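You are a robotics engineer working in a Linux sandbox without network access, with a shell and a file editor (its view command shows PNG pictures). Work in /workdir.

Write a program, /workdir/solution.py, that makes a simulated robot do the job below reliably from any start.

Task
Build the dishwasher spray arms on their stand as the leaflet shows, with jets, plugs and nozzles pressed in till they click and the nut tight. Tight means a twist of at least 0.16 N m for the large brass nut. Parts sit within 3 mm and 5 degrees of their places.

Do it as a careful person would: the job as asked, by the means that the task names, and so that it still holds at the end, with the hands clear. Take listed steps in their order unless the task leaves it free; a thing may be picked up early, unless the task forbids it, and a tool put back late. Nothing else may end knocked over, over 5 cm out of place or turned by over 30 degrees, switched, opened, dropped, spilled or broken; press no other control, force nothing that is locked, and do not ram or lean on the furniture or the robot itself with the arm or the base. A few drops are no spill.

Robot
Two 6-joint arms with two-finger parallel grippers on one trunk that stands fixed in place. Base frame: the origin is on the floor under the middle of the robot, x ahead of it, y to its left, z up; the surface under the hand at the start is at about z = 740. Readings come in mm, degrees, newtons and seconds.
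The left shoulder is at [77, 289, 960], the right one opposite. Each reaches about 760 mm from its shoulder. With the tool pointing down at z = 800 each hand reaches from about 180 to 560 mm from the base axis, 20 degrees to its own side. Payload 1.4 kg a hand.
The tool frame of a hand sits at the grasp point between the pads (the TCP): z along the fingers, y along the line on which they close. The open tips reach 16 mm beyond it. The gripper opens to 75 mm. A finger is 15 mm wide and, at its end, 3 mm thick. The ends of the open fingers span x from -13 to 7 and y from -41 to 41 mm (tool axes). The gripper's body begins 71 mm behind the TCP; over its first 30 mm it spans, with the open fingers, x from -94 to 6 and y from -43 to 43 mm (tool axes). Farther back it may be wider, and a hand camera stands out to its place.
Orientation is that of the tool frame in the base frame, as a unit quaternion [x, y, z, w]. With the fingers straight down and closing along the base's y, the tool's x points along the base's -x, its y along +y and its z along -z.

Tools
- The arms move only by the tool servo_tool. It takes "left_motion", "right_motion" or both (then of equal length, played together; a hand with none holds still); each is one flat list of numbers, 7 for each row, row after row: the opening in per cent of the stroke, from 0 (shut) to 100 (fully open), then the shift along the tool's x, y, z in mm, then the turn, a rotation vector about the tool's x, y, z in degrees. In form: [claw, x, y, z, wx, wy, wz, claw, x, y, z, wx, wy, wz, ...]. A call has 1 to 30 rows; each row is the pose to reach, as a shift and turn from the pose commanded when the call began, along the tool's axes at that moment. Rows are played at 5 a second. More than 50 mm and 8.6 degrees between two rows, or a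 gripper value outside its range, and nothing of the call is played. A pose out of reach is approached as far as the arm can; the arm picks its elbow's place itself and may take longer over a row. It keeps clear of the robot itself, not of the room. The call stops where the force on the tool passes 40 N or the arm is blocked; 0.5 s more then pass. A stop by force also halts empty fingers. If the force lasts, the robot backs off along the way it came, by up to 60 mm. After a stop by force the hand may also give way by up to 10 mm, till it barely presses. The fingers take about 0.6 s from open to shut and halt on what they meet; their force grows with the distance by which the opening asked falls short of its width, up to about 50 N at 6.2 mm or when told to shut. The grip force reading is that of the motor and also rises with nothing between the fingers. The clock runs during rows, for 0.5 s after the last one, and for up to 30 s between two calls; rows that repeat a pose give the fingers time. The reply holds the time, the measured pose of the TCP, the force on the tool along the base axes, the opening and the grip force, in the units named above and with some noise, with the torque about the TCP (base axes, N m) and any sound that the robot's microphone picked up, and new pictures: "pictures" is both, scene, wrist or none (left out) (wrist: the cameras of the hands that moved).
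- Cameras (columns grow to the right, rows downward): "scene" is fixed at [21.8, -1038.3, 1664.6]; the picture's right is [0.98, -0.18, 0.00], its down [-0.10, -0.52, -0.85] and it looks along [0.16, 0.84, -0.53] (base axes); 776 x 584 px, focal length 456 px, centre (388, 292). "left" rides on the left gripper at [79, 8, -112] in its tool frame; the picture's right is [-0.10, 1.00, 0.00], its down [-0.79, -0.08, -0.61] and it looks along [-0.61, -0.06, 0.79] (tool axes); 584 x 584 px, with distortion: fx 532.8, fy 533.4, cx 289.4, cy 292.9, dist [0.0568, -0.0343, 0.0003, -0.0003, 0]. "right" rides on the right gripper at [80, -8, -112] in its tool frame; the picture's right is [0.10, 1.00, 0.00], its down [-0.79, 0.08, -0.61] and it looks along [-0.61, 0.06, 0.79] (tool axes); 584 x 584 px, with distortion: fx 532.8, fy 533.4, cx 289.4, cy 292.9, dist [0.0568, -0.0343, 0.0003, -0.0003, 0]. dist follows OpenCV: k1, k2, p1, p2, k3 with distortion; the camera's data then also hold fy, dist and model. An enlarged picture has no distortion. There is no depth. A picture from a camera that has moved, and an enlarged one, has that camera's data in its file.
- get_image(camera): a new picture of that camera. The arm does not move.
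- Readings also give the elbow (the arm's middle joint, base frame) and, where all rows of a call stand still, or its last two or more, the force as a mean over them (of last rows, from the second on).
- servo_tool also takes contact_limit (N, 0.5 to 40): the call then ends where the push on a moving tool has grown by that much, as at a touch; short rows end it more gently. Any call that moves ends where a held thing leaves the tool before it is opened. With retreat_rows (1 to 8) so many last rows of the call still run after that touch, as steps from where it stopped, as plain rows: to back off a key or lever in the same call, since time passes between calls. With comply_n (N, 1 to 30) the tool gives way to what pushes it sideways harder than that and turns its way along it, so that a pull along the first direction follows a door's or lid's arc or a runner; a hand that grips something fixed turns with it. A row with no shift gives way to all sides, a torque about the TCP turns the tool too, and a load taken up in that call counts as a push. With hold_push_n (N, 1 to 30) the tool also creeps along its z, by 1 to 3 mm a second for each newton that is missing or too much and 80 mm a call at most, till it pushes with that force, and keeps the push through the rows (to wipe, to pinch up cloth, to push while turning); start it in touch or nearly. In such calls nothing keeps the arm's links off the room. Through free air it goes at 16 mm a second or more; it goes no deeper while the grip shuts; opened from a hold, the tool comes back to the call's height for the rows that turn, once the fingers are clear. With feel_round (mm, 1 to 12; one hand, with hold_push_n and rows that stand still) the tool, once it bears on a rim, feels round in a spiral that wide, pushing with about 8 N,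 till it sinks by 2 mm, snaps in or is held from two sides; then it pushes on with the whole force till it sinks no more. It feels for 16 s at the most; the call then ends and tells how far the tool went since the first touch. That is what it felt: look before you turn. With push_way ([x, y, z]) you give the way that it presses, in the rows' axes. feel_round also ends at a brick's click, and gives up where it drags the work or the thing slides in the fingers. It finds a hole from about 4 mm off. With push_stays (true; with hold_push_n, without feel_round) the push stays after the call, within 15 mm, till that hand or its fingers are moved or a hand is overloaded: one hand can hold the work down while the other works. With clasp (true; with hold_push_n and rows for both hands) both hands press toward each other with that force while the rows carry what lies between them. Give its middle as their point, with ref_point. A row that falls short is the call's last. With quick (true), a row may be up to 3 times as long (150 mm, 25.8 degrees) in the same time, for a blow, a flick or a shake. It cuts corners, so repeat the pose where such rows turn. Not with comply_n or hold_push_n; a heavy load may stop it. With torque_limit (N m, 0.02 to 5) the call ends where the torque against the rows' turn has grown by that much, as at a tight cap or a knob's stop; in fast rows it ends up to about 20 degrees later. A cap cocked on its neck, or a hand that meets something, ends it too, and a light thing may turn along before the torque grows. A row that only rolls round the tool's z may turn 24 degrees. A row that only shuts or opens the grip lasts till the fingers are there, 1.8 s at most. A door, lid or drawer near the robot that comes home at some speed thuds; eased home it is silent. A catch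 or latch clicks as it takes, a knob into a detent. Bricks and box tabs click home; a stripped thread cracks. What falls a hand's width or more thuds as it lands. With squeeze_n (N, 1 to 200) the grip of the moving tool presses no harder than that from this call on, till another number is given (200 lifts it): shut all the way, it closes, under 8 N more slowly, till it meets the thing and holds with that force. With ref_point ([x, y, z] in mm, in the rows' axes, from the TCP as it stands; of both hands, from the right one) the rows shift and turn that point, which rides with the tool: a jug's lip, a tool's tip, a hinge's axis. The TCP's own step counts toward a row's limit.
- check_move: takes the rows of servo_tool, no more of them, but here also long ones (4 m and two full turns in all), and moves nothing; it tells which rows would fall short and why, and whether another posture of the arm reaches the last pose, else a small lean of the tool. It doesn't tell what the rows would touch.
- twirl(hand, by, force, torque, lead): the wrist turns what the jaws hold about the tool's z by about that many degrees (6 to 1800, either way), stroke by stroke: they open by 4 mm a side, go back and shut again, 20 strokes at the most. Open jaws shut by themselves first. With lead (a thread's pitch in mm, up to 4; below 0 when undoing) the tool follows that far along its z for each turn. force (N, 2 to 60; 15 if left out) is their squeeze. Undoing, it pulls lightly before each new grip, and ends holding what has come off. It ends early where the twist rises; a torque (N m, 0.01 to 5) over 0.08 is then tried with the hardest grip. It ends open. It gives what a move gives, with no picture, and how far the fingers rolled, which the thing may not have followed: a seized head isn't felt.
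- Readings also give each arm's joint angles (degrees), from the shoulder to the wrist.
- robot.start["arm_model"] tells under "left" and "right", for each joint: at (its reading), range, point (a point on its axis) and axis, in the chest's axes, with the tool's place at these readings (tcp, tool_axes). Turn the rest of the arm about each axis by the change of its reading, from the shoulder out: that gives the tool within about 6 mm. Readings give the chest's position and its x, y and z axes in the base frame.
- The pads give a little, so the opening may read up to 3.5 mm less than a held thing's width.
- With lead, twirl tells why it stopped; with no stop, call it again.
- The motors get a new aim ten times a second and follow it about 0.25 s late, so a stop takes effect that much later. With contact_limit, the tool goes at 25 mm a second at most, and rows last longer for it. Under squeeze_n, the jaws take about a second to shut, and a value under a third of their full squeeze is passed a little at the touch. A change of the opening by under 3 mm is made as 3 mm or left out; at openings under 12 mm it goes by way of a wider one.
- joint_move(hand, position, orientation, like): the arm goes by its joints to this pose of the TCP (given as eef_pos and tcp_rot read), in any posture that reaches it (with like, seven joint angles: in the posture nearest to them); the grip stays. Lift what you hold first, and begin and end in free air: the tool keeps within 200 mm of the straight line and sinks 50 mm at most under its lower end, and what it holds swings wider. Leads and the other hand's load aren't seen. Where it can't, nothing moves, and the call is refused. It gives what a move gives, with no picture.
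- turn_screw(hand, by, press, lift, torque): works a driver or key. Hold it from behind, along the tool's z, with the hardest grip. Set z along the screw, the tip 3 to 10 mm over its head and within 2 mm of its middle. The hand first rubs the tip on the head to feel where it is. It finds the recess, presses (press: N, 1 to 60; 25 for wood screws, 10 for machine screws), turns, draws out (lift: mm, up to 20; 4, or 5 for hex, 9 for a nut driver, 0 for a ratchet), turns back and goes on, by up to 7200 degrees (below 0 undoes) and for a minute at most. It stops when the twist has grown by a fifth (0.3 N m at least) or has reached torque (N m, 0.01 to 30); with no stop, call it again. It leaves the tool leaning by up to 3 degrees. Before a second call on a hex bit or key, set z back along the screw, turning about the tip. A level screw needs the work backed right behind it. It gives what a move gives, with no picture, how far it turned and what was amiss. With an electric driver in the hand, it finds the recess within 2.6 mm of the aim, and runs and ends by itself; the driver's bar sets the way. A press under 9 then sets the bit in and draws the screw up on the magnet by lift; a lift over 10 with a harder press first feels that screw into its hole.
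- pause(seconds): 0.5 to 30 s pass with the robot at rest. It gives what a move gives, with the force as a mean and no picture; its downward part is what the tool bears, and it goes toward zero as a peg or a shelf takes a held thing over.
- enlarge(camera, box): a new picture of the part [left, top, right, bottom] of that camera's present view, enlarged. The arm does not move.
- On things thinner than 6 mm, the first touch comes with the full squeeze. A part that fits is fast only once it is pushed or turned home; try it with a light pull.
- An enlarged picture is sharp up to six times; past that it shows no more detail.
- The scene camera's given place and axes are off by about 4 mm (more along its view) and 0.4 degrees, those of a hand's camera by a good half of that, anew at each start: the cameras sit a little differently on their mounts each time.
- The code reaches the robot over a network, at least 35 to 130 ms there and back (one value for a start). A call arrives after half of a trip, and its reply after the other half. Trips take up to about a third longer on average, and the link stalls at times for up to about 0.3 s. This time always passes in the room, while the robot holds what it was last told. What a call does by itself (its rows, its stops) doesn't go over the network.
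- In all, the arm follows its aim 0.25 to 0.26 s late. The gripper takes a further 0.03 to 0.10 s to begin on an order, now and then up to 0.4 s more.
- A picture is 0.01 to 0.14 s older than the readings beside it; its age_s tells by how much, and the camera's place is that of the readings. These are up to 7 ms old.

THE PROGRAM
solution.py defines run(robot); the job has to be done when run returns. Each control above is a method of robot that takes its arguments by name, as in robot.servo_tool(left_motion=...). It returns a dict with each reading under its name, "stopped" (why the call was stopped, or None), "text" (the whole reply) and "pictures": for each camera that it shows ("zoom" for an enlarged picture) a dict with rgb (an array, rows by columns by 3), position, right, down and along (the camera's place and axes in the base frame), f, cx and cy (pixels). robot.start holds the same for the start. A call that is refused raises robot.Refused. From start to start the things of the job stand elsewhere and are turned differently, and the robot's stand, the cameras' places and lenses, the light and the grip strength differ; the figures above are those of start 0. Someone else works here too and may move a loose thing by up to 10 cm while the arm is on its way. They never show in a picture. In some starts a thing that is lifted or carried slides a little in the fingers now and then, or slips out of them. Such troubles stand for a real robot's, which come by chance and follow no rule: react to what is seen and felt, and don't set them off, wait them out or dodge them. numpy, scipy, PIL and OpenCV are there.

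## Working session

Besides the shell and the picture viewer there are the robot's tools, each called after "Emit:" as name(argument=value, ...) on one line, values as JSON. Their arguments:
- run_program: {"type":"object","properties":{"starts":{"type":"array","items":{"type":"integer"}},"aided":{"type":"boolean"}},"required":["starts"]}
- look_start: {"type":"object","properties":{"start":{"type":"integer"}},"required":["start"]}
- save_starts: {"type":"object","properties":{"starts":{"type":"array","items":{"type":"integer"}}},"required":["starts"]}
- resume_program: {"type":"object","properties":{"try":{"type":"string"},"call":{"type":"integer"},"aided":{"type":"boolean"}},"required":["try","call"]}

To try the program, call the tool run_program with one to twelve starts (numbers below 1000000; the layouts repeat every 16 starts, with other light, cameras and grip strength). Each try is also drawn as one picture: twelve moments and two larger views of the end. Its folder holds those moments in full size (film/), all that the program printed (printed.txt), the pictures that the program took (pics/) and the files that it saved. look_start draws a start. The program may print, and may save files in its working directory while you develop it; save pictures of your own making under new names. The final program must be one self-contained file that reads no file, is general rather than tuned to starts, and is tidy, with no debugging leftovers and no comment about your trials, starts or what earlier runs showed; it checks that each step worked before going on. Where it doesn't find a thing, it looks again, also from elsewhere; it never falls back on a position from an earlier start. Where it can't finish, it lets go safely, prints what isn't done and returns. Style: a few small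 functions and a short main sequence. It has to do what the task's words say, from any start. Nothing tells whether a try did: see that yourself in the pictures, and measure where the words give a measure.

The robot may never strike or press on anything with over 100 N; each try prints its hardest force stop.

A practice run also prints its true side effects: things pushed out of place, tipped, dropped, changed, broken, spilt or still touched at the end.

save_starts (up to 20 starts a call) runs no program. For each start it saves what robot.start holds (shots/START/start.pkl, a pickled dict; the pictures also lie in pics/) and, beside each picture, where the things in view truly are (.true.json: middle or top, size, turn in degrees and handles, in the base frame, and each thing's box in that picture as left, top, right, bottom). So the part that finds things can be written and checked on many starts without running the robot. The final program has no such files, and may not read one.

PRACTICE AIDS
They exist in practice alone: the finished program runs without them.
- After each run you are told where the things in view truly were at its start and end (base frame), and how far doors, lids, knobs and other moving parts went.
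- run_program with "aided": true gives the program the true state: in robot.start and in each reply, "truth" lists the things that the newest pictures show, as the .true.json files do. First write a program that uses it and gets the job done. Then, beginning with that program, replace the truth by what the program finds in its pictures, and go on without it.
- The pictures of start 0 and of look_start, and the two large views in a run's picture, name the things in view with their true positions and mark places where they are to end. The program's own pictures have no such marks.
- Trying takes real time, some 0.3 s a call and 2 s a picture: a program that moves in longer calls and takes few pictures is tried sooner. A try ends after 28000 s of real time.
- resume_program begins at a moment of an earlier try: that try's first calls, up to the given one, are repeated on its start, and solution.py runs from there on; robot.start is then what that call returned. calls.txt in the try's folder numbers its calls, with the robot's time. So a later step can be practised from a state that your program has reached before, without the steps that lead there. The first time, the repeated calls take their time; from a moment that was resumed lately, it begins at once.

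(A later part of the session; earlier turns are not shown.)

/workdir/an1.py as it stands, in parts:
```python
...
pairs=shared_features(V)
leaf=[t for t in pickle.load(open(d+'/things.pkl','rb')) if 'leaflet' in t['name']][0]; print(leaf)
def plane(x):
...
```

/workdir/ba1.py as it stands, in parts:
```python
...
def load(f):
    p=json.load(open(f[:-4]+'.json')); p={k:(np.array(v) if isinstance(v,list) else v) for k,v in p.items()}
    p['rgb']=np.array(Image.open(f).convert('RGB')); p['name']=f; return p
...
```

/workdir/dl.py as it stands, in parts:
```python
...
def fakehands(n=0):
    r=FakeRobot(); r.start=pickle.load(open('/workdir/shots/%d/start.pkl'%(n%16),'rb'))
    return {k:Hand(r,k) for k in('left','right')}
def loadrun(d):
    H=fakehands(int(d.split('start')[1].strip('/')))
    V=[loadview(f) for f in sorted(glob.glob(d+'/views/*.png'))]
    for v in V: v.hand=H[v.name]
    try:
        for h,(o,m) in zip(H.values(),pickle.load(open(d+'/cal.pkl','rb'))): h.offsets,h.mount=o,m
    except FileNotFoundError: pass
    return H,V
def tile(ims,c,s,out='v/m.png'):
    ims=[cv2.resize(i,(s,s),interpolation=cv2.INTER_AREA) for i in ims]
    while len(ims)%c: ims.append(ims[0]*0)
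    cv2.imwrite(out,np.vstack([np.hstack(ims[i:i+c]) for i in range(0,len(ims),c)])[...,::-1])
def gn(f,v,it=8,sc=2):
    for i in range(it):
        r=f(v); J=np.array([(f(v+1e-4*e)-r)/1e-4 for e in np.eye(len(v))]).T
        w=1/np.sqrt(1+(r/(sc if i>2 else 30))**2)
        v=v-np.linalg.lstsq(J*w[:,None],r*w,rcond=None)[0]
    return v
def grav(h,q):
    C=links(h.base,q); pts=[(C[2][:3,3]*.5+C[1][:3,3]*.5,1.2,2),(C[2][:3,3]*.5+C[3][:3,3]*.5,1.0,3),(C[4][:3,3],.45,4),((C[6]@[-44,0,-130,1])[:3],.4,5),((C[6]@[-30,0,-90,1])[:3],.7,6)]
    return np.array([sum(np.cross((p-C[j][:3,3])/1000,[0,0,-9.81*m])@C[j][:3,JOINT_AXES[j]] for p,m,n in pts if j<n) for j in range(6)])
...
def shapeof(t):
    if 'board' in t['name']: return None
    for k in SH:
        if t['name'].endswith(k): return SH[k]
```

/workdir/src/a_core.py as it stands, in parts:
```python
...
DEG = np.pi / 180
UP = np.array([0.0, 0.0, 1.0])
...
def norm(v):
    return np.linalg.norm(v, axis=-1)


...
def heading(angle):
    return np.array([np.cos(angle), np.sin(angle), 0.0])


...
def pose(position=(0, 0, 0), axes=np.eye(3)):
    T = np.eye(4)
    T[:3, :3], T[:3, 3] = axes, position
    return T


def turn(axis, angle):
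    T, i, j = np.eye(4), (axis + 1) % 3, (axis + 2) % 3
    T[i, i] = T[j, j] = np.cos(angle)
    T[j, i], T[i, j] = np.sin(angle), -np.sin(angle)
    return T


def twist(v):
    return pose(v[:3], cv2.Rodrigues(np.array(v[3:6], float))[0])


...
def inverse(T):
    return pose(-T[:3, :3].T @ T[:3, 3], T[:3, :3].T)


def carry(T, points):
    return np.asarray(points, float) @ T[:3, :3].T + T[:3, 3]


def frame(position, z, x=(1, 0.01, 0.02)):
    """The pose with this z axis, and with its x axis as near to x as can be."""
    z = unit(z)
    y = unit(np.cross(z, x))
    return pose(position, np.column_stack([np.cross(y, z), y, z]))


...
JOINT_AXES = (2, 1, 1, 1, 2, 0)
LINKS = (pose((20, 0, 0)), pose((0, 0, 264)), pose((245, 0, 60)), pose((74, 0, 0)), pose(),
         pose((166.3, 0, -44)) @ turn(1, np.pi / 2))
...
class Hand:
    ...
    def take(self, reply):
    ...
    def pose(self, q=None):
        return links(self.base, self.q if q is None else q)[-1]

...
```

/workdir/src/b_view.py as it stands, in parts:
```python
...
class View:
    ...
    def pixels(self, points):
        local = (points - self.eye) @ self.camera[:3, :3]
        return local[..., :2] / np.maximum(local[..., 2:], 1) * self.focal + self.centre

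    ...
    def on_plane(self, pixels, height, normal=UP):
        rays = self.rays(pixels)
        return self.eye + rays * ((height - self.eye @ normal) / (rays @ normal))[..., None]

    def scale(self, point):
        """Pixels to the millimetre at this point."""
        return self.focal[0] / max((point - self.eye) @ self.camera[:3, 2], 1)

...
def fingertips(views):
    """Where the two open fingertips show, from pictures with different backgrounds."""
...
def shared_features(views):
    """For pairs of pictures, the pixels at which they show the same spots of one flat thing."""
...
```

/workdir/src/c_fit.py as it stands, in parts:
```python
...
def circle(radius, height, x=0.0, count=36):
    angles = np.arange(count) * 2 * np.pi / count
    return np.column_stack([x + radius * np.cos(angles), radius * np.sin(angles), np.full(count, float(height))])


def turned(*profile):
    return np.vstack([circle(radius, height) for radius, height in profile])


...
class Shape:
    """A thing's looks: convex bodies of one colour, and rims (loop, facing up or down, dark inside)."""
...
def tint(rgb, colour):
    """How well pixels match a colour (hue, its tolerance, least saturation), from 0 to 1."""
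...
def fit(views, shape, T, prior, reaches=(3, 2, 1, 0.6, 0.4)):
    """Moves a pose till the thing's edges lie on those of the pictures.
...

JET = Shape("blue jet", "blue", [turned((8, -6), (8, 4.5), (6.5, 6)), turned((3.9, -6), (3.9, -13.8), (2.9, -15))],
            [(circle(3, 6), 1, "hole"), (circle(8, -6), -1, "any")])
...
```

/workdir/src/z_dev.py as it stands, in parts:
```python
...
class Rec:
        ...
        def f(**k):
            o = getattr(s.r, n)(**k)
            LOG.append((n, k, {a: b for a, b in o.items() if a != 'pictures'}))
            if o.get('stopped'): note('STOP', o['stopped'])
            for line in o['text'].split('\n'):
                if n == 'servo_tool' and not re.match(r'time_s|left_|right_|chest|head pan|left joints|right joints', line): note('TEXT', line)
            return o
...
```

View /workdir/v/m.png

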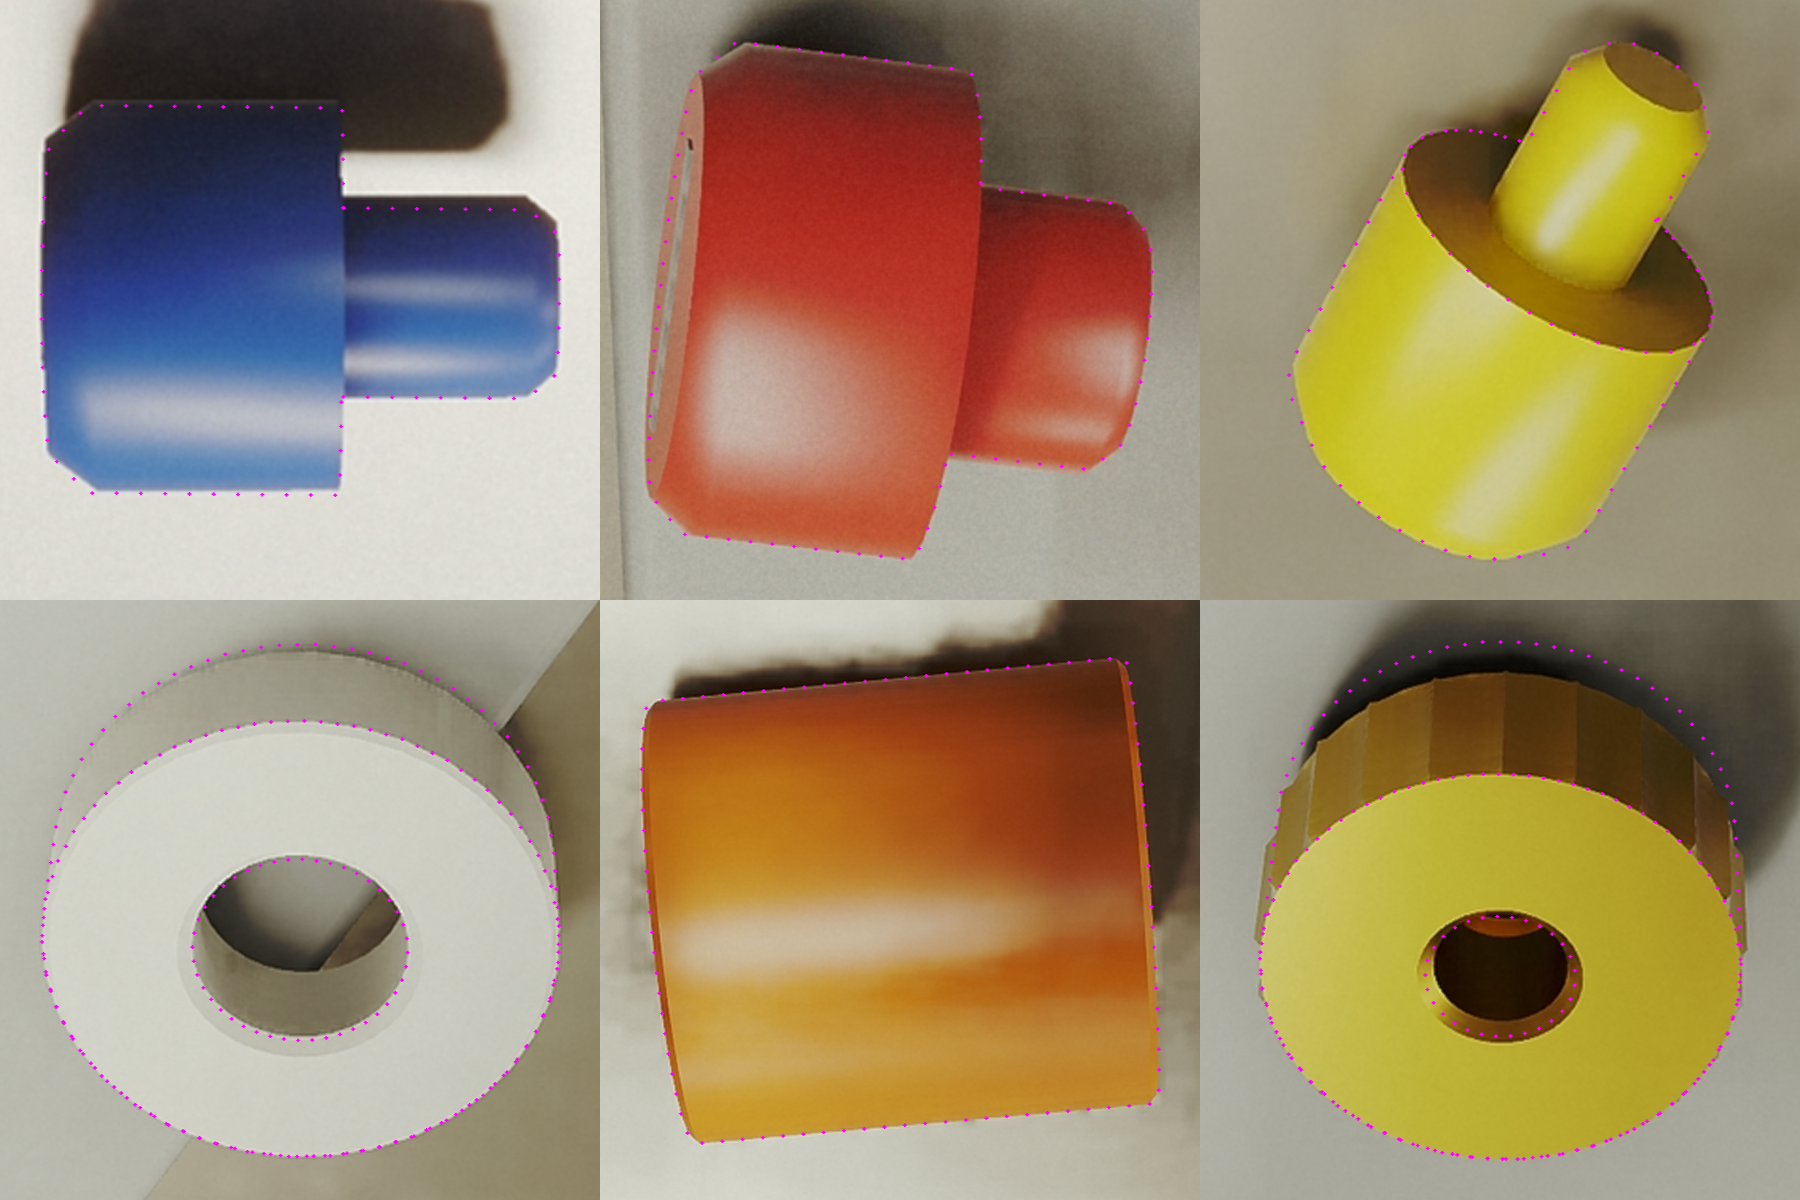

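```bash
cd /workdir; cat > an4.py <<'E'
exec(open('dl.py').read())
F=pickle.load(open('fits.pkl','rb')); R={d:loadrun(d)[1] for d in set(f[0] for f in F)}
def small(name,col,r):
    def mk(p):
        H,c1,c2,rs,L,c3,c4,dot=p
        return Shape(name,col,[turned((r,-6),(r,H-6-c2),(r-c1,H-6)),turned((rs,-6),(rs,-6-L+c4),(rs-c3,-6-L))],[(circle(dot,H-6),1,'hole' if dot<5 else 'any'),(circle(r,-6),-1,'any'),(circle(rs-c3,-6-L),-1,'any')])
    return mk
M={'blue jet':(small('blue jet','blue',8),[12,1.5,2,4.1,9,1,1.3,3]),'red plug':(small('red plug','red',11),[12,1.5,2,6,9,1,1.3,9.5]),'yellow nozzle':(small('n','yellow',7),[12,1.5,2,3.1,8,1,1.3,2]),
 'white ring':(lambda p:Shape('r',None,[turned((18,-5+p[0]),(18,5-p[0]),(18-p[0],5),(18-p[0],-5))],[(circle(18,5-p[0]),1,'any'),(circle(p[1],5-p[2]),1,'any')]),[.6,7.5,1])}
for name,(mk,p) in M.items():
    p=np.array(p,float); D=[[R[d][k],T] for d,k,n,T,s in F if n==name and s>.5]
    def ev(p,keep=False):
        S=mk(p); tot=0
        for e in D:
            T0=e[1]; T,s=fit([e[0]],S,T0,lambda T:np.r_[(T[:3,3]-T0[:3,3])/8,(T[:3,2]-T0[:3,2])*3],(1,.5,.3,.3) if keep else (.3,.3)); tot+=s
            if keep: e[1]=T
        return tot/len(D)
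    for st in (.3,.2,.1,.05):
        ev(p,True); b=ev(p)
        for i in range(len(p)):
            e=np.eye(len(p))[i]*st; lo,hi=ev(p-e),ev(p+e)
            den=2*b-lo-hi
            p=p+e*(np.clip(.5*(hi-lo)/den,-1,1) if den>0 else np.sign(hi-lo)); b=ev(p)
        print(name,len(D),st,round(b,3),p)
E
time python an4.py
```

```text
blue jet 13 0.3 0.739 [12.06  1.57  2.13  4.14  9.01  1.    1.25  3.11]
blue jet 13 0.2 0.753 [12.18  1.63  2.2   4.16  9.    1.    1.34  3.14]
blue jet 13 0.1 0.758 [12.2   1.67  2.19  4.18  9.01  1.02  1.24  3.12]
blue jet 13 0.05 0.758 [12.25  1.67  2.24  4.2   9.02  1.02  1.29  3.12]
red plug 6 0.3 0.77 [12.01  1.66  2.3   6.09  8.94  0.71  1.    9.5 ]
red plug 6 0.2 0.745 [12.    1.56  2.1   5.89  8.93  0.61  0.8   9.52]
red plug 6 0.1 0.753 [12.1   1.52  2.14  5.91  8.9   0.71  0.74  9.52]
red plug 6 0.05 0.77 [12.05  1.51  2.19  5.93  8.91  0.73  0.79  9.51]
yellow nozzle 5 0.3 0.736 [12.06  1.54  2.12  3.16  8.    0.99  1.29  1.9 ]
yellow nozzle 5 0.2 0.742 [12.1   1.58  2.07  3.19  8.    1.01  1.3   1.7 ]
yellow nozzle 5 0.1 0.745 [12.12  1.58  2.07  3.2   8.01  1.03  1.31  1.8 ]
yellow nozzle 5 0.05 0.744 [12.13  1.58  2.06  3.2   8.02  1.03  1.32  1.81]
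white ring 2 0.3 0.949 [0.54 7.5  1.03]
white ring 2 0.2 0.95 [0.54 7.5  1.04]
white ring 2 0.1 0.95 [0.54 7.51 1.04]
white ring 2 0.05 0.949 [0.54 7.51 1.05]
real	0m37.869s
user	0m37.202s
sys	0m0.868s
```

```bash
cd /workdir; python - <<'E'
s=open('/workdir/src/c_fit.py').read()
i=s.index('JET = Shape')
s=s[:i]+'''def push_fit(name, colour, head, stem, length, mark):
    bodies = [turned((head, -6), (head, 4), (head - 1.5, 6)),
              turned((stem, -6), (stem, -4.7 - length), (stem - 1, -6 - length))]
    return Shape(name, colour, bodies, [mark, (circle(head, -6), -1, "any"), (circle(stem - 1, -6 - length), -1, "any")])


def sleeve(name, colour, radius, half, bore):
    body = turned((radius - 0.5, -half), (radius, 0.5 - half), (radius, half - 0.5), (radius - 0.5, half))
    return Shape(name, colour, [body], [(circle(r, way * (half - drop)), way, "any")
                                        for r, drop in ((bore, 1), (radius, 0.5)) for way in (-1, 1)])


JET = push_fit("blue jet", "blue", 8, 4.2, 9, (circle(3.1, 6.2), 1, "hole"))
PLUG = push_fit("red plug", "red", 11, 6, 9, (circle(9.5, 6), 1, "any"))
NOZZLE = push_fit("yellow nozzle", "yellow", 7, 3.2, 8, (circle(1.8, 6.2), 1, "hole"))
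SPACER = sleeve("orange spacer", "orange", 14, 15, 7.5)
RING = sleeve("white ring", None, 18, 5, 7.5)
NUT = Shape("brass nut", "brass", [turned((16, -4.5), (16, 7.5))],
            [(circle(5.5, 7.5), 1, "hole"), (circle(16, 7.5), 1, "any")])


'''
open('/workdir/src/c_fit.py','w').write(s)
E
cat > an5.py <<'E'
exec(open('dl.py').read())
for d in sys.argv[1:]:
    H,V=loadrun(d); things=pickle.load(open(d+'/things.pkl','rb'))
    parts=[]
    for t in things:
        S=shapeof(t)
        if S in (JET,PLUG,NOZZLE) and not any(norm(np.subtract(t['centre'],p[0]['centre']))<5 for p in parts): parts.append([t,S,None])
    obs=[]
    for k,v in enumerate(V):
        if v.tag!='table': continue
        B={}
        for S in (JET,PLUG,NOZZLE):
            m=(tint(v.smooth,S.colour)>.5)&(v.free>0); n,lab,st,cen=cv2.connectedComponentsWithStats(m.astype(np.uint8))
            edge=cv2.erode(v.free,np.ones((5,5)),borderValue=0)==0
            bad=set(np.unique(lab[edge]))
            B[S]=[(cen[i],st[i,4]) for i in range(1,n) if i not in bad]
        cand=[]
        for j,(t,S,_) in enumerate(parts):
            c=np.array(t['centre']); p=v.pixels(c); sc=v.scale(c)
            if sc>5: continue
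            for cen,a in B[S]:
                if norm(cen-p)<70 and 0.6<a/sc**2/(S.radius*2*15)<1.5: cand.append((j,cen,cen-p))
        if len(cand)<2: continue
        D=np.array([c[2] for c in cand]); agree=norm(D[:,None]-D[None])<16; b=agree.sum(1).argmax()
        if agree[b].sum()<2: continue
        for (j,cen,_),ok in zip(cand,agree[b]):
            if not ok: continue
            t,S,axs=parts[j]; c=v.on_plane(cen,t['centre'][2]); tl=t['tilt']*DEG
            def one(ax,w):
                T0=frame(c+ax*2,ax); return fit([v],S,T0,lambda T:np.r_[(T[:3,3]-T0[:3,3])/8,(T[2,2]-ax[2])/.05,(T[:3,2]-ax)*w],(3,2,1,.6))
            if axs is None:
                T,s=max([one(heading(az)*np.sin(tl)+UP*np.cos(tl),.5) for az in np.arange(0,360,45 if 0<t['tilt']<180 else 360)*DEG],key=lambda x:x[1])
                if s>.6: parts[j][2]=T[:3,2]
            else: T,s=one(axs,3)
            if s>.5: obs.append((k,np.array(t['centre']),v.pixels(carry(T,(0,0,(S.top+S.bottom)/2))),j))
    L=[v for v in V if v.tag!='table']
    pairs=[(V.index(a),pa[::3],V.index(b),pb[::3]) for a,pa,b,pb in shared_features(L)]
    tips={n:fingertips([v for v in V if v.name==n][:12]) for n in H}
    pickle.dump((obs,pairs,tips,[(v.name,v.read,v.focal,v.centre,v.tag) for v in V],[t for t in things if 'leaflet' in t['name']][0]),open(d+'/obs.pkl','wb'))
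    print(d,len(V),len(obs),len(set(o[0] for o in obs)),len(pairs))
E
export OMP_NUM_THREADS=1; time (python an5.py runs/008_start{1,2,4,5} & python an5.py runs/008_start{6,9,11,12}; wait)
```

```text
runs/008_start6 52 89 20 230Traceback (most recent call last):
  File "/workdir/an5.py", line 39, in <module>
    pickle.dump((obs,pairs,tips,[(v.name,v.read,v.focal,v.centre,v.tag) for v in V],[t for t in things if 'leaflet' in t['name']][0]),open(d+'/obs.pkl','wb'))
                                                                                    ~~~~~~~~~~~~~~~~~~~~~~~~~~~~~~~~~~~~~~~~~~~~~^^^
IndexError: list index out of range
Traceback (most recent call last):
  File "/workdir/an5.py", line 39, in <module>
    pickle.dump((obs,pairs,tips,[(v.name,v.read,v.focal,v.centre,v.tag) for v in V],[t for t in things if 'leaflet' in t['name']][0]),open(d+'/obs.pkl','wb'))
                                                                                    ~~~~~~~~~~~~~~~~~~~~~~~~~~~~~~~~~~~~~~~~~~~~~^^^
IndexError: list index out of range

real	0m47.891s
user	1m16.514s
sys	0m7.287s
```

```bash
cd /workdir; sed -i "s/,\[t for t in things if 'leaflet' in t\['name'\]\]\[0\])/,None)/" an5.py; export OMP_NUM_THREADS=1; time (python an5.py runs/008_start{1,2,4,5} & python an5.py runs/008_start{9,11,12}; wait)
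cat > an6.py <<'E'
exec(open('dl.py').read())
def batch_fk(base,Q):
    T=np.tile(pose(base),(len(Q),1,1))
    for j,(ax,L) in enumerate(zip(JOINT_AXES,LINKS)):
        R=np.tile(np.eye(4),(len(Q),1,1)); a,b=(ax+1)%3,(ax+2)%3
        R[:,a,a]=R[:,b,b]=np.cos(Q[:,j]); R[:,b,a]=np.sin(Q[:,j]); R[:,a,b]=-np.sin(Q[:,j]); T=T@R@L
    return T
class Prob:
    def __init__(s,d):
        s.H=fakehands(int(d.split('start')[1])); obs,pairs,s.tips,V,_=pickle.load(open(d+'/obs.pkl','rb'))
        s.hn=np.array([v[0]=='right' for v in V]).astype(int); s.Q=np.array([v[1] for v in V]); s.f=np.array([v[2] for v in V]); s.c=np.array([v[3] for v in V]); s.tag=[v[4] for v in V]
        s.g=np.array([grav(s.H[v[0]],v[1]) for v in V])
        s.ok=np.array([o[0] for o in obs]); s.oX=np.array([o[1] for o in obs]); s.op=np.array([o[2] for o in obs])
        s.a=np.concatenate([[p[0]]*len(p[1]) for p in pairs]); s.b=np.concatenate([[p[2]]*len(p[1]) for p in pairs]); s.pa=np.vstack([p[1] for p in pairs]); s.pb=np.vstack([p[3] for p in pairs])
        s.w=np.sqrt(300/len(s.a))
    def cams(s,x,dq):
        C=np.zeros((len(s.Q),4,4)); s.M=[]
        for i,h in enumerate(s.H.values()):
            p=x[3+12*i:15+12*i]; M=h.given_mount@twist(p[6:]*[1,1,1,DEG,DEG,DEG]); m=s.hn==i; s.M.append(M)
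            C[m]=batch_fk(h.base,s.Q[m]+(p[:6]+dq[m])*DEG)@M
        return C
    def prj(s,C,k,X):
        l=np.einsum('ni,nij->nj',X-C[k,:3,3],C[k,:3,:3]); return l[:,:2]/l[:,2:]*s.f[k]+s.c[k]
    def res(s,x,dq):
        C=s.cams(x,dq)
        n=(turn(2,x[1]*.1)@turn(1,.5+x[0]*.1))[:3,0]; d0=n@(760,100,850)+x[2]*50
        r=np.einsum('nij,nj->ni',C[s.a,:3,:3],np.c_[(s.pa-s.c[s.a])/s.f[s.a],np.ones(len(s.a))]); e=C[s.a,:3,3]
        X=e+r*((d0-e@n)/(r@n))[:,None]
        tp=[]
        for M,(cor,seen) in zip(s.M,s.tips.values()):
            l=carry(inverse(M),cor); tp.append((l[:,:2]/l[:,2:]-seen).ravel()*533)
        return (s.prj(C,s.b,X)-s.pb).ravel(),(s.prj(C,s.ok,s.oX)-s.op).ravel(),np.concatenate(tp)
SP=np.tile([1,1,1,2.5,2.5,2.5,2,2,2,.3,.3,.3],2)
if __name__=='__main__':
  for d in sys.argv[1:]:
    P=Prob(d)
    for mode in range(3):
        def dq(x): return x[27:33]*P.g*(mode>0)+x[33:39]*np.tanh(P.g/.03)*(mode>1)
        def f(x):
            a,b,t=P.res(x,dq(x)); return np.r_[a*P.w,b,t,x[3:27]/SP,x[27:]*.3]
        x=gn(f,np.zeros(39),10,1.5); a,b,t=P.res(x,dq(x))
        print(d[-7:],mode,'med %.2f %.2f'%(np.median(abs(a)),np.median(abs(b))),x[3:9],x[15:21],x[28:33]*(mode>0),x[36:39] if mode>1 else '')
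    print('      mount',x[9:15],x[21:27],t)
E
python an6.py runs/008_start{1,2,4,5,6,9,11,12}
```

```text
runs/008_start9 49 87 20 274
runs/008_start11 82 127 26 484
runs/008_start12 52 105 22 271
runs/008_start1 48 79 18 241
runs/008_start2 52 53 14 276
runs/008_start4 82 146 39 490
runs/008_start5 80 127 33 458
_start1 0 med 1.64 3.35 [ 0.    0.43 -0.16 -0.53 -0.08  0.09] [-0.06 -0.46  1.55 -2.81  0.37 -0.46] [0. 0. 0. 0. 0.] 
_start1 1 med 1.60 1.59 [-0.06  0.02 -0.76 -0.19 -0.21  0.45] [-0.01 -0.73  1.08 -2.8   0.48 -1.5 ] [ 0.01  0.16 -0.38 -0.66  1.65] 
_start1 2 med 1.53 1.56 [-0.11  0.23 -0.63  2.49 -0.14  0.01] [-0.05 -0.3   0.68  0.32  0.39 -1.44] [ 0.03  0.12 -0.21 -0.8   2.24] [-2.71  0.18 -0.09]
      mount [ 1.27 -4.16  3.4  -0.55  0.18 -0.01] [ 2.1   0.67  3.67  0.22 -1.35  1.21] [-3.32 10.34  0.36  9.79  3.31 -0.82  7.   -8.99]
_start2 0 med 1.97 11.45 [-0.56  0.95 -0.48  3.42  1.73  0.75] [ 0.01 -0.88  2.9  -1.18  0.63  1.75] [0. 0. 0. 0. 0.] 
_start2 1 med 1.89 8.33 [-0.17  0.01 -1.51  3.59  1.61  0.52] [ 0.25 -1.41  1.56 -1.09  0.66  1.99] [ 0.01  0.2  -0.17 -0.76 -0.52] 
_start2 2 med 1.85 7.47 [-0.34  0.55 -1.4  -2.41  1.63  0.24] [ 0.24 -0.69  1.23 -6.72  0.52  2.13] [ 0.03  0.17 -0.08 -0.98 -7.74] [6.2  0.16 0.53]
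      mount [-1.6  -0.01  3.25 -0.37  1.05 -0.1 ] [ 2.65  0.39 -9.45 -0.45 -0.19 -0.18] [ -1.8   -0.07  -1.57   1.     0.35   5.69 -11.77   5.35]
_start4 0 med 2.37 5.85 [ 0.06  1.18 -1.64  3.58  1.73 -0.52] [-0.4  -0.02 -0.18 -0.95  2.08 -0.12] [0. 0. 0. 0. 0.] 
_start4 1 med 2.18 6.34 [ 0.07 -0.55 -1.49  3.42  1.59 -0.33] [-0.17 -1.79 -0.12 -1.05  2.02  0.72] [ 0.08  0.11  0.37  0.33 -0.68] 
_start4 2 med 2.12 6.80 [ 0.02  0.48 -0.59  2.94  1.63 -0.2 ] [-0.14 -0.68  0.52 -1.35  1.92  0.7 ] [ 0.09  0.07  0.46 -0.18 -4.75] [0.53 0.25 0.29]
      mount [ 1.   -2.97  2.13 -0.13 -0.16  0.27] [-0.24 -0.94 -8.36 -0.53 -0.33 -0.06] [ 1.34 14.28  5.33 12.79  6.53 11.88 -8.15  9.71]
_start5 0 med 1.62 4.13 [-1.13  0.56  0.57 -2.77  2.87 -1.19] [-0.34  1.14  0.4  -1.87 -0.75  0.41] [0. 0. 0. 0. 0.] 
_start5 1 med 1.47 2.20 [-1.2  -1.72  1.16 -2.93  2.63 -1.71] [-0.15 -1.02  0.46 -1.4  -0.62  0.44] [0.09 0.13 0.08 0.7  0.72] 
_start5 2 med 1.46 2.27 [-1.24 -0.43  0.45 -2.92  2.65 -1.43] [-0.12  0.28 -0.35 -1.27 -0.69  0.61] [ 0.09  0.11  0.12  0.45 -0.69] [0.01 0.11 0.1 ]
      mount [-0.68 -2.81 -4.12 -0.32 -0.41 -0.44] [ 1.26  3.21 -6.13  0.2  -0.2  -0.12] [ 3.42  0.68 -1.68  2.86  0.02 -5.73  0.42 -4.55]
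_start6 0 med 1.65 3.26 [-0.78  0.19  0.03  0.37  1.07 -2.84] [-0.07  0.17 -0.06  0.68 -1.1  -7.44] [0. 0. 0. 0. 0.] 
_start6 1 med 1.34 2.77 [-0.67 -1.46  0.04  0.07  1.   -2.64] [-0.12 -1.66  0.16  0.15 -0.65 -4.32] [ 0.09  0.11  0.65  1.18 -2.55] 
_start6 2 med 1.24 2.02 [-0.78  0.04 -0.12 -0.09  1.04 -2.47] [-0.15 -0.18  0.16 -0.15 -0.69 -4.22] [0.08 0.09 0.55 0.74 6.18] [ 0.26  0.12 -0.62]
      mount [ 0.17 -0.95  8.48  0.05  0.12  0.49] [-0.74 -4.05  0.87  0.13 -0.49  0.22] [ 0.42 14.   14.91 11.74  1.    7.2  13.26  7.01]
_start9 0 med 2.01 18.52 [ 1.88  0.52 -0.46  4.24  0.18 -1.81] [ 1.87 -1.37  2.04 -4.78  1.11 -6.6 ] [0. 0. 0. 0. 0.] 
_start9 1 med 1.90 15.52 [ 1.94 -3.26  0.57  4.2   0.18 -1.43] [ 2.29 -4.76  2.02 -3.86  0.77 -5.26] [ 0.16 -0.02  0.94  1.69 -2.36] 
_start9 2 med 1.80 15.61 [ 1.93  0.4  -0.39  2.99  0.19 -1.29] [ 2.37 -0.92  0.7  -4.85  0.72 -5.37] [ 0.16 -0.04  0.88  1.71 11.26] [ 1.17  0.07 -0.99]
      mount [-2.82 -4.48  1.39 -0.15  0.11  0.19] [-7.34  0.95 -3.42  0.51  0.87  0.28] [ 1.73 10.83 -1.26 10.72 30.04  0.69 17.77 -0.47]
start11 0 med 1.98 10.36 [ 1.51  0.79  0.42  1.92 -0.33 -2.17] [ 0.92  0.74 -0.07 -1.91  0.15 -2.65] [0. 0. 0. 0. 0.] 
start11 1 med 1.88 7.09 [ 1.32 -2.15  0.28  1.86 -0.54 -2.  ] [ 1.17 -1.96 -0.73 -1.46 -0.05 -1.65] [ 0.14  0.17  0.61  0.58 -0.32] 
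start11 2 med 1.80 7.71 [ 1.37 -0.2   0.52  1.26 -0.52 -1.99] [ 1.3   0.03 -0.52 -2.15 -0.03 -1.77] [0.15 0.16 0.55 0.38 0.77] [ 0.69  0.08 -0.08]
      mount [-1.12 -1.52  1.05 -0.29  0.27  0.76] [ -1.29  -1.79 -10.67   0.01   0.41   0.28] [ 1.88  6.57 -1.01  3.86 11.74 11.17 -1.91  8.06]
start12 0 med 1.60 2.70 [-1.    0.11 -0.15 -0.31  1.66 -2.4 ] [-1.66  0.4   0.74  3.84  0.45  2.13] [0. 0. 0. 0. 0.] 
start12 1 med 1.36 1.93 [-0.79 -0.21 -0.65 -0.48  1.54 -1.96] [-1.42  0.37 -0.25  3.85  0.37  2.04] [ 0.02  0.11  0.29  0.24 -0.57] 
start12 2 med 1.34 1.96 [-0.83 -0.33 -0.17 -0.48  1.56 -2.  ] [-1.44  0.32  0.14  3.9   0.31  2.03] [ 0.03  0.09  0.34  0.06 -0.27] [ 0.05  0.1  -0.02]
      mount [ 0.16 -0.38 -0.04 -0.25 -0.21 -0.13] [ 2.71  8.95  3.27  1.24 -0.37 -0.64] [  2.07   9.09  -6.33  10.63 -12.19 -24.71   5.97 -19.2 ]
real	1m40.962s
user	2m52.762s
sys	0m12.533s
```

```bash
cd /workdir; cat > an7.py <<'E'
exec(open('an6.py').read().split("if __name__")[0])
d=sys.argv[1]; P=Prob(d)
L=pickle.load(open(d+'/log.pkl','rb')); calls=[pickle.load(open(f,'rb'))['call'] for f in sorted(glob.glob(d+'/views/*.pkl'))]
dif=[]
for k,c in enumerate(calls):
    h=list(P.H.values())[P.hn[k]]; h.take(L[c-2][2]); dif.append((h.read-P.Q[k])/DEG)
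print('read diff',np.std(dif,0),np.mean(dif,0))
def f(x):
    a,b,t=P.res(x,x[27:33]*P.g); return np.r_[a*P.w,b*0,t*0,x[3:27]/SP,x[27:]*.3]
x=gn(f,np.zeros(33),10,1.5); a,b,t=P.res(x,x[27:33]*P.g); print(np.median(abs(a)),np.median(abs(b)),t,'\n',x[3:27].reshape(2,12),x[27:])
ks=sorted(set(P.a)|set(P.b))
def g(y):
    dq=x[27:33]*P.g; dq[ks]+=y.reshape(-1,6); return np.r_[P.res(x,dq)[0]*P.w*3,y*.3]
y=gn(g,np.zeros(6*len(ks)),5,1); print('free',np.median(abs(g(y)[:-len(y)]))/P.w/3)
for k,w in zip(ks,y.reshape(-1,6)): print(k,P.hn[k],(P.Q[k]/DEG).round(),w,'way',np.sign(P.Q[k]-P.Q[k-1]).astype(int),'g',P.g[k,3:])
E
OMP_NUM_THREADS=2 python an7.py runs/008_start4
```

```text
read diff [0.09 0.11 0.19 0.14 0.09 0.11] [ 0.03 -0.05  0.1  -0.05 -0.    0.04]
1.7143990604406838 23.582149307969473 [ 8.68 17.08  4.19 16.94  3.68 11.36  7.03 10.47] 
 [[ 1.9  -0.62  0.46  3.06  1.55 -0.19 -0.87 -4.02 -2.3  -0.35  0.22  0.22]
 [ 1.41 -1.19  1.15 -2.56  2.31  0.56 -2.56 -1.17  1.16 -0.17 -0.09  0.04]] [-0.    0.06  0.09  0.17  1.12  0.09]
free 0.19670200047249864
0 0 [ -37.    5.   47.  -29.   22. -106.] [ 0.45  0.28  1.69 -2.53 -0.6   0.66] way [-1 -1  1 -1 -1 -1] g [ 1.64 -0.07  0.09]
1 0 [  8.  16.   1.  35. -47. -72.] [ 0.55  0.28  0.67 -0.59 -0.77  0.9 ] way [ 1  1 -1  1 -1  1] g [0.9  0.44 0.07]
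2 0 [-36.  23. -32.  73.  21. -43.] [ 0.37 -0.48  1.14 -0.77 -0.34  0.17] way [-1  1 -1  1  1  1] g [ 0.7  -0.16  0.01]
3 0 [ -8.  25.  -5.  29. -18. -42.] [ 0.35  0.16  0.15 -0.2  -0.51  0.56] way [ 1  1  1 -1 -1  1] g [1.09 0.2  0.06]
4 0 [  1.   7.  16.  27. -21.  16.] [ 0.02  0.71 -0.83  0.65  0.1   0.39] way [ 1 -1  1 -1 -1  1] g [1.06 0.16 0.01]
5 0 [-55.  10.  33.   9.  71.  54.] [-0.61  1.67 -1.22  2.17  1.08 -2.81] way [-1  1  1 -1  1  1] g [ 0.75 -0.51 -0.09]
6 0 [-34.  -3.  28.  18.  39.  58.] [-1.11  1.01 -0.54  0.58  1.17 -1.01] way [ 1 -1 -1  1 -1  1] g [ 1.14 -0.32 -0.08]
7 0 [-26.  34.  -5.  14.  16. -34.] [ 0.03 -0.23  0.71 -0.59 -0.3   0.4 ] way [ 1  1 -1 -1 -1 -1] g [ 1.27 -0.09  0.03]
11 0 [ -5.  19.  24.  -5. -21.  16.] [-0.07  0.5  -0.65  0.79  0.06  0.56] way [ 1 -1  1 -1 -1 -1] g [ 1.34  0.13 -0.  ]
15 0 [-26.  36.   1.  -1.  18. -11.] [ 0.33 -0.01  0.06  0.11 -0.39  0.1 ] way [-1  1 -1 -1  1  1] g [ 1.38 -0.11 -0.  ]
19 0 [  1.  29.  -2.  23. -36.  -9.] [ 0.62  0.73 -0.89  0.87 -0.35  1.02] way [-1  1 -1 -1 -1 -1] g [1.   0.31 0.05]
23 0 [ -2.  55. -38.  32. -38.  -9.] [ 0.09  0.4  -0.48  0.64 -0.26  0.88] way [ 1  1 -1 -1 -1 -1] g [1.   0.32 0.05]
27 0 [ -3.  27.  24. -20. -28.  12.] [ 0.1   0.25 -0.74  1.06 -0.23  0.59] way [ 1  1  1 -1 -1  1] g [1.42 0.16 0.01]
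31 0 [-13.  16.  14.  11.  -4.  28.] [ 0.1   0.45 -0.92  0.9   0.04  0.1 ] way [-1  1 -1 -1  1  1] g [ 1.3   0.   -0.03]
35 0 [-11.  35.  16. -26. -14.  35.] [ 0.14 -0.08 -0.18  0.74 -0.01  0.23] way [-1  1 -1 -1  1  1] g [ 1.59  0.05 -0.04]
39 0 [-31.  40. -25.  36.  29.  20.] [-0.09  0.59 -0.38  0.34  0.3  -0.31] way [-1 -1 -1 -1  1 -1] g [ 0.98 -0.28 -0.05]
41 1 [ 61.   1.  50. -26. -59. -81.] [ 0.81  1.05 -0.19 -0.47 -1.11  0.72] way [ 1  1 -1 -1 -1 -1] g [1.26 0.26 0.09]
42 1 [ 37. -17.  41.   6. -23. -70.] [ 1.17  0.35 -0.05 -0.03 -1.2   0.68] way [-1 -1 -1  1  1  1] g [1.45 0.17 0.08]
43 1 [ -1.   4.  19.  30.  34. -31.] [ 0.39  0.33 -0.27  0.14 -0.18  0.23] way [-1  1 -1  1  1  1] g [ 0.96 -0.26 -0.01]
44 1 [ 12.  33. -19.  39.  35.  20.] [-0.01  0.57 -0.66  0.31  0.04  0.05] way [ 1  1 -1  1  1  1] g [ 0.91 -0.33 -0.06]
45 1 [ 40.  25. -33.  66. -11.  22.] [ 0.41  0.69 -0.68  0.28 -0.31  0.4 ] way [ 1 -1 -1  1 -1  1] g [ 0.88  0.07 -0.01]
46 1 [ -3.  31. -23.  59.  61.  46.] [ 0.04  1.48 -1.8   1.53  0.46 -0.96] way [-1  1  1 -1  1  1] g [ 0.46 -0.57 -0.08]
47 1 [ 32.  17.  33. -27.   9.  92.] [-0.13  0.53 -0.5   0.26  0.38  0.18] way [ 1 -1  1 -1 -1  1] g [ 1.62 -0.08 -0.09]
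48 1 [ 36.  46. -46.  50.  -9.  68.] [ 0.08  0.02  0.15 -0.19  0.08  0.41] way [ 1  1 -1  1 -1 -1] g [ 1.12  0.01 -0.05]
52 1 [  8.  50. -33.  34.  40. -12.] [ 0.1  -0.11  0.65 -0.45 -0.1   0.26] way [ 1  1 -1 -1  1  1] g [ 0.97 -0.32 -0.03]
56 1 [ 31.  39. -33.  43.  -9. -25.] [ 0.53 -0.07  0.61 -0.51 -0.88  0.62] way [ 1  1 -1  1  1  1] g [1.09 0.11 0.04]
60 1 [ 21.  48. -28.  22.  18.  19.] [ 0.22  0.1   0.09 -0.08 -0.13  0.33] way [ 1  1 -1 -1 -1  1] g [ 1.24 -0.16 -0.04]
64 1 [ 38.  43. -39.  48. -18.  17.] [ 0.39  0.2  -0.07 -0.06 -0.58  0.47] way [ 1  1 -1  1  1  1] g [1.01 0.14 0.  ]
68 1 [ 29.  42. -37.  43.  -7. -47.] [ 0.46 -0.41  1.39 -0.9  -0.81  0.53] way [ 1  1 -1 -1  1  1] g [1.14 0.12 0.05]
72 1 [ 34.  42. -35.  43. -16. -27.] [ 0.54 -0.07  0.62 -0.36 -0.67  0.56] way [ 1  1 -1 -1 -1  1] g [1.09 0.17 0.05]
76 1 [ 23.  37. -29.  41.  12.  39.] [ 0.06  0.31 -0.28  0.11 -0.12  0.14] way [ 1  1 -1 -1  1  1] g [ 1.09 -0.15 -0.05]
80 1 [ 24.  37. -27.  39.   4. -25.] [ 0.4   0.21  0.26 -0.19 -0.32  0.58] way [ 1 -1 -1 -1 -1 -1] g [ 1.13 -0.01  0.02]
```

```bash
cd /workdir; python - <<'E'
import pickle,glob,json
s=pickle.load(open('shots/4/start.pkl','rb'))
print({k:v for k,v in s['pictures']['left'].items() if k!='rgb'}); print(s['arm_model']['left'])
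L=pickle.load(open('runs/008_start4/log.pkl','rb'))
print(L[1][2]['text']); print(L[2][2]['text'][:900])
f=sorted(glob.glob('runs/008_start4/pics/*.json')); print(f[:6]); print(open(f[4]).read()[:1200])
E
```

```text
{'position': array([ 183.9,  462.8, 1126.6]), 'right': array([ 0.0808,  0.9968, -0.0044]), 'down': array([ 0.8029, -0.0624,  0.5928]), 'along': array([ 0.5906, -0.0514, -0.8053]), 'f': 532.8, 'cx': 289.4, 'cy': 292.9, 'fy': 533.4, 'dist': array([ 0.0568, -0.0343,  0.0003, -0.0003,  0.    ]), 'model': 'radial', 'age_s': 0.024}
{'at': [-32.34, 5.66, 0.0, 91.59, 83.94, 90.6, -31.35], 'range': [[-148.0, 173.0], [-88.0, 118.0], [0.0, 0.0], [2.0, 175.0], [-88.0, 88.0], [2.0, 178.0], [-118.0, 118.0]], 'point': [[60.0, 300.0, -40.9], [76.9, 310.7, 0.0], [76.9, 310.7, 0.0], [98.9, 324.6, 262.7], [310.7, 458.7, 291.3], [342.7, 479.0, 216.5], [308.5, 457.8, 182.0]], 'axis': [[0.0, 0.0, -1.0], [-0.5349, 0.8449, 0.0], [0.0, 0.0, 0.0], [-0.5349, 0.8449, 0.0], [-0.5349, 0.8449, 0.0], [0.8447, 0.5348, -0.0208], [0.0232, 0.0023, 0.9997]], 'slides': [False, False, False, False, False, False, False], 'tcp': [261.5, 456.7, 52.1], 'tool_axes': [[-0.9996, -0.0172, 0.0232], [-0.0172, 0.9999, -0.0019], [-0.0232, -0.0023, -0.9997]]}
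time_s: 8.8
left_eef_pos: [449.9, 36.7, 978.0]
left_tcp_rot: [-0.549, 0.62, -0.456, 0.325]
left_wrist_force: [2.0, -0.4, 2.1]
left_moment: [0.1, 0.1, -0.11]
left_opening: 75.1
left_gripper_force: 0.0
left_joint angles: [36.9, 5.4, 0.0, 137.0, -28.6, 112.1, 105.4]
left_elbow: [95.8, 273.2, 1222.9]
right_eef_pos: [250.3, -440.7, 999.2]
right_tcp_rot: [0.248, 0.969, -0.002, -0.002]
right_wrist_force: [4.2, -1.3, 1.8]
right_moment: [-0.02, -0.06, -0.05]
right_opening: 75.1
right_gripper_force: 0.0
right_joint angles: [-35.1, 2.0, 0.0, 98.2, 79.9, 90.3, -6.4]
right_elbow: [84.0, -317.0, 1224.0]
left joints allow a turn about the tool's z of: [230.0, -10.0]
chest position: [0.1, 0.1, 959.9]
chest axes: [[1.0, 0.0, 0.0], [0.0, 1.0, 0.0], [0.0, 0.0, 1.0]]
taken
['runs/008_start4/pics/000_left.json', 'runs/008_start4/pics/000_right.json', 'runs/008_start4/pics/000_scene.json', 'runs/008_start4/pics/004_left.json', 'runs/008_start4/pics/006_left.json', 'runs/008_start4/pics/009_left.json']
{"position": [399.4, 228.8, 1148.4], "right": [-0.5828, 0.1891, -0.7903], "down": [0.1837, 0.978, 0.0985], "along": [0.7915, -0.0878, -0.6047], "f": 532.8, "cx": 289.4, "cy": 292.9, "fy": 533.4, "dist": [0.0568, -0.0343, 0.0003, -0.0003, 0], "model": "radial", "age_s": 0.044}
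```

```bash
cd /workdir; cat > an8.py <<'E'
exec(open('an6.py').read().split("if __name__")[0])
def btw(v):
    T=np.tile(np.eye(4),(len(v),1,1)); T[:,:3,:3]=Rotation.from_rotvec(v[:,3:]*DEG).as_matrix(); T[:,:3,3]=v[:,:3]; return T
class P2(Prob):
    def cams(s,x,model):
        C=np.zeros((len(s.Q),4,4)); s.M=[]
        for i,h in enumerate(s.H.values()):
            p=x[3+12*i:15+12*i]; M=h.given_mount@twist(p[6:]*[1,1,1,DEG,DEG,DEG]); m=s.hn==i; s.M.append(M)
            e=x[27:].reshape(2,-1)[i]
            C[m]=model(h,s.Q[m],s.g[m],p[:6],e)@M
        return C
def m0(h,Q,g,o,e): return batch_fk(h.base,Q+(o+e*g)*DEG)
def mlin(h,Q,g,o,e): return batch_fk(h.base,Q+(o+Q@e.reshape(6,6))*DEG)
def msin(h,Q,g,o,e): return batch_fk(h.base,Q+(o+e[:6]*np.sin(Q)+e[6:12]*(np.cos(Q)-1)+e[12:]*g*.3)*DEG)
def msin2(h,Q,g,o,e): return batch_fk(h.base,Q+(o+e[:6]*np.sin(Q)+e[6:12]*(np.cos(Q)-1)+e[12:18]*np.sin(2*Q)+e[18:24]*(np.cos(2*Q)-1)+e[24:]*g*.3)*DEG)
def mdh(h,Q,g,o,e):
    Q=Q+(o+e[36:]*g*.3)*DEG; T=np.tile(pose(h.base),(len(Q),1,1))
    for j,(ax,L) in enumerate(zip(JOINT_AXES,LINKS)):
        v=np.zeros((len(Q),6)); v[:,3+ax]=Q[:,j]/DEG; T=T@twist(e[6*j:6*j+6]*[3,3,3,DEG,DEG,DEG])@btw(v)@L
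    return T
def mtool(h,Q,g,o,e): return batch_fk(h.base,Q+(o+e[6:]*g*.3)*DEG)@twist(e[:6]*[10,10,10,DEG*3,DEG*3,DEG*3])
if __name__=='__main__':
  P=P2(sys.argv[1])
  for model,n in ((m0,6),(mtool,12),(mlin,36),(msin,18),(msin2,30),(mdh,42)):
    def f(x):
        a,b,t=P.res(x,model); return np.r_[a*P.w,b,x[3:27]/SP,x[27:]*.5]
    x=gn(f,np.zeros(27+2*n),9,1.5); a,b,t=P.res(x,model)
    print(model.__name__,'med %.2f %.2f'%(np.median(abs(a)),np.median(abs(b))),t); print(x[3:27].reshape(2,12)); print(x[27:].reshape(2,-1,6).transpose(1,0,2).reshape(-1,12))
E
OMP_NUM_THREADS=2 python an8.py runs/008_start4
```

```text
m0 med 1.80 2.22 [-3.32 21.22  8.38 21.49 -1.04 -0.05 -2.84  0.93]
[[-0.49  1.91 -2.79  2.91  1.63 -0.11  1.08 -6.08  5.66 -0.42 -0.07 -0.12]
 [-1.07 -3.55  1.71 -2.01  2.43 -0.07  0.87  2.37 -1.42 -0.01 -0.59 -0.43]]
[[-0.   -0.07  0.14  0.36 -0.8  -0.86 -0.    0.13  0.14  0.1   0.96 -1.34]]
mtool med 1.80 2.16 [ 5.69  4.67  5.65  4.67 -5.69  8.89 -4.58  8.15]
[[-0.5   1.92 -2.79  2.91  1.63 -0.02  0.01 -0.05  0.05  0.    0.   -0.  ]
 [-1.07 -3.5   1.68 -2.02  2.43 -0.01 -0.01  0.02 -0.02 -0.   -0.   -0.  ]]
[[ 0.04  0.09  0.76  0.06 -0.14 -0.05 -0.11 -0.04 -0.28  0.25 -0.02 -0.01]
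 [ 0.   -0.24  0.46  1.19 -2.69 -1.95  0.    0.44  0.47  0.27  3.02 -3.77]]
mlin med 1.04 1.21 [ -0.87  27.97   5.46  26.7    3.94 -10.75  -6.42 -11.25]
[[-0.98  4.82 -4.82  4.18 -0.17  1.48 -0.33 -7.1   3.18 -0.29  0.45  0.34]
 [-0.25 -0.09  0.99 -2.04  1.36  1.53  0.79  5.32 -6.01 -0.34 -0.64 -0.25]]
[[-0.38  1.82 -0.95 -0.37 -2.7   0.57 -0.16  0.52  0.06  0.21  0.13 -0.27]
 [ 1.03 -2.43 -0.91  2.75  0.09 -1.2   0.01 -1.03  1.78 -1.72 -0.97 -0.61]
 [ 0.46 -2.82  1.67  0.94  1.12 -1.6   0.3  -0.75  0.69 -1.26 -0.71 -0.64]
 [ 0.01  0.47 -1.75  0.98  1.15 -1.24 -0.48 -1.56  2.87 -2.31  0.89 -0.74]
 [ 0.22  1.04 -1.01  0.28 -1.86  0.24  0.06  0.17 -0.68  1.12  0.19 -0.07]
 [ 0.03  0.05  0.12  0.03 -0.12  0.13 -0.   -0.17  0.1  -0.18  0.15  0.07]]
msin med 1.56 1.70 [ 0.22 17.09  0.9  18.9  -0.18  1.76 -2.9   2.09]
[[-0.67 -3.07 -0.78  2.23  1.59 -0.29  1.91 -4.09  0.43 -0.17 -0.17 -0.3 ]
 [-1.15 -2.22  0.53 -2.52  2.39 -0.23  0.36  2.51 -1.82  0.18 -0.45 -0.29]]
[[ -1.66  -8.39   1.38   1.22  -0.27  -0.52  -0.07   0.45   0.35  -0.02  -0.06  -0.1 ]
 [  0.84   1.23  -0.55  -1.01  -0.75  -0.57   0.21   0.07   0.67  -0.77  -0.5   -0.07]
 [ -0.     3.67  -2.17   3.83   2.08 -33.85   0.     0.31   0.75   0.87   4.62 -11.25]]
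msin2 med 1.20 1.90 [-2.84 14.01 -3.44 15.48 -4.66  4.8  -3.75  6.63]
[[-0.77 -1.13 -6.25  2.62  1.69 -0.4   2.73 -2.62 -0.1   0.05 -0.11 -0.24]
 [-0.8  -0.6   0.28 -1.75  2.24  0.02  1.2   0.09 -0.14 -0.28 -0.48 -0.57]]
[[ -3.11  -1.2   -0.11   3.15  -1.54  -0.14   9.21  -3.32  -0.13  -0.34  -0.86   0.44]
 [  0.04  19.1    7.56   7.21  -8.27  -1.45  29.9  -18.56   5.49  -0.56  -5.34   0.83]
 [  0.74  -1.77   0.84  -1.55   1.09  -0.31  -5.01   2.92  -0.1    0.18   0.21  -0.09]
 [  0.35  -4.37  -2.87  -2.47   2.55   0.28  -7.26   4.68  -1.59   0.3    1.65  -0.47]
 [ -0.     2.32   1.37   0.75   5.99 -36.67   0.    -0.56   0.88   0.42  -0.01   7.12]]
mdh med 1.24 1.12 [10.15 25.77  9.09 25.22 -5.11  4.16 -2.27  4.06]
[[-0.12  0.38 -0.27  0.47  0.51 -0.47 -1.75 -7.04 -0.6  -0.57  0.23  0.31]
 [-0.02 -0.02  0.22 -1.18  0.85  0.85 -0.04  1.69  0.94  0.25 -0.12 -0.08]]
[[  3.89   0.53   0.38  -0.1   -1.46  -0.49  -2.71  -1.17  -0.33   0.18  -2.2   -0.08]
 [ -5.54   0.27   0.35   0.94   2.22  -0.5    3.65  -0.17  -0.26   0.    -0.08  -0.06]
 [  3.04   0.26   0.76  -0.19  -1.19   0.    -0.63  -0.17  -1.06   0.47   0.92  -0.04]
 [  0.44   0.26   1.2   -0.13   0.3   -0.04  -1.05  -0.18  -1.74   0.04  -0.73  -0.17]
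 [ -0.18   0.25   1.32  -0.48   0.84   0.32  -1.33  -0.18  -0.26  -0.19  -0.86   0.53]
 [  0.72  -0.07   1.31  -0.3    1.18   0.32  -0.32  -1.2   -0.24   0.53   0.59   0.53]
 [ -0.    -0.31   1.03   1.91   6.98 -14.83   0.     0.34  -0.26   2.1    5.29  -5.82]]
```

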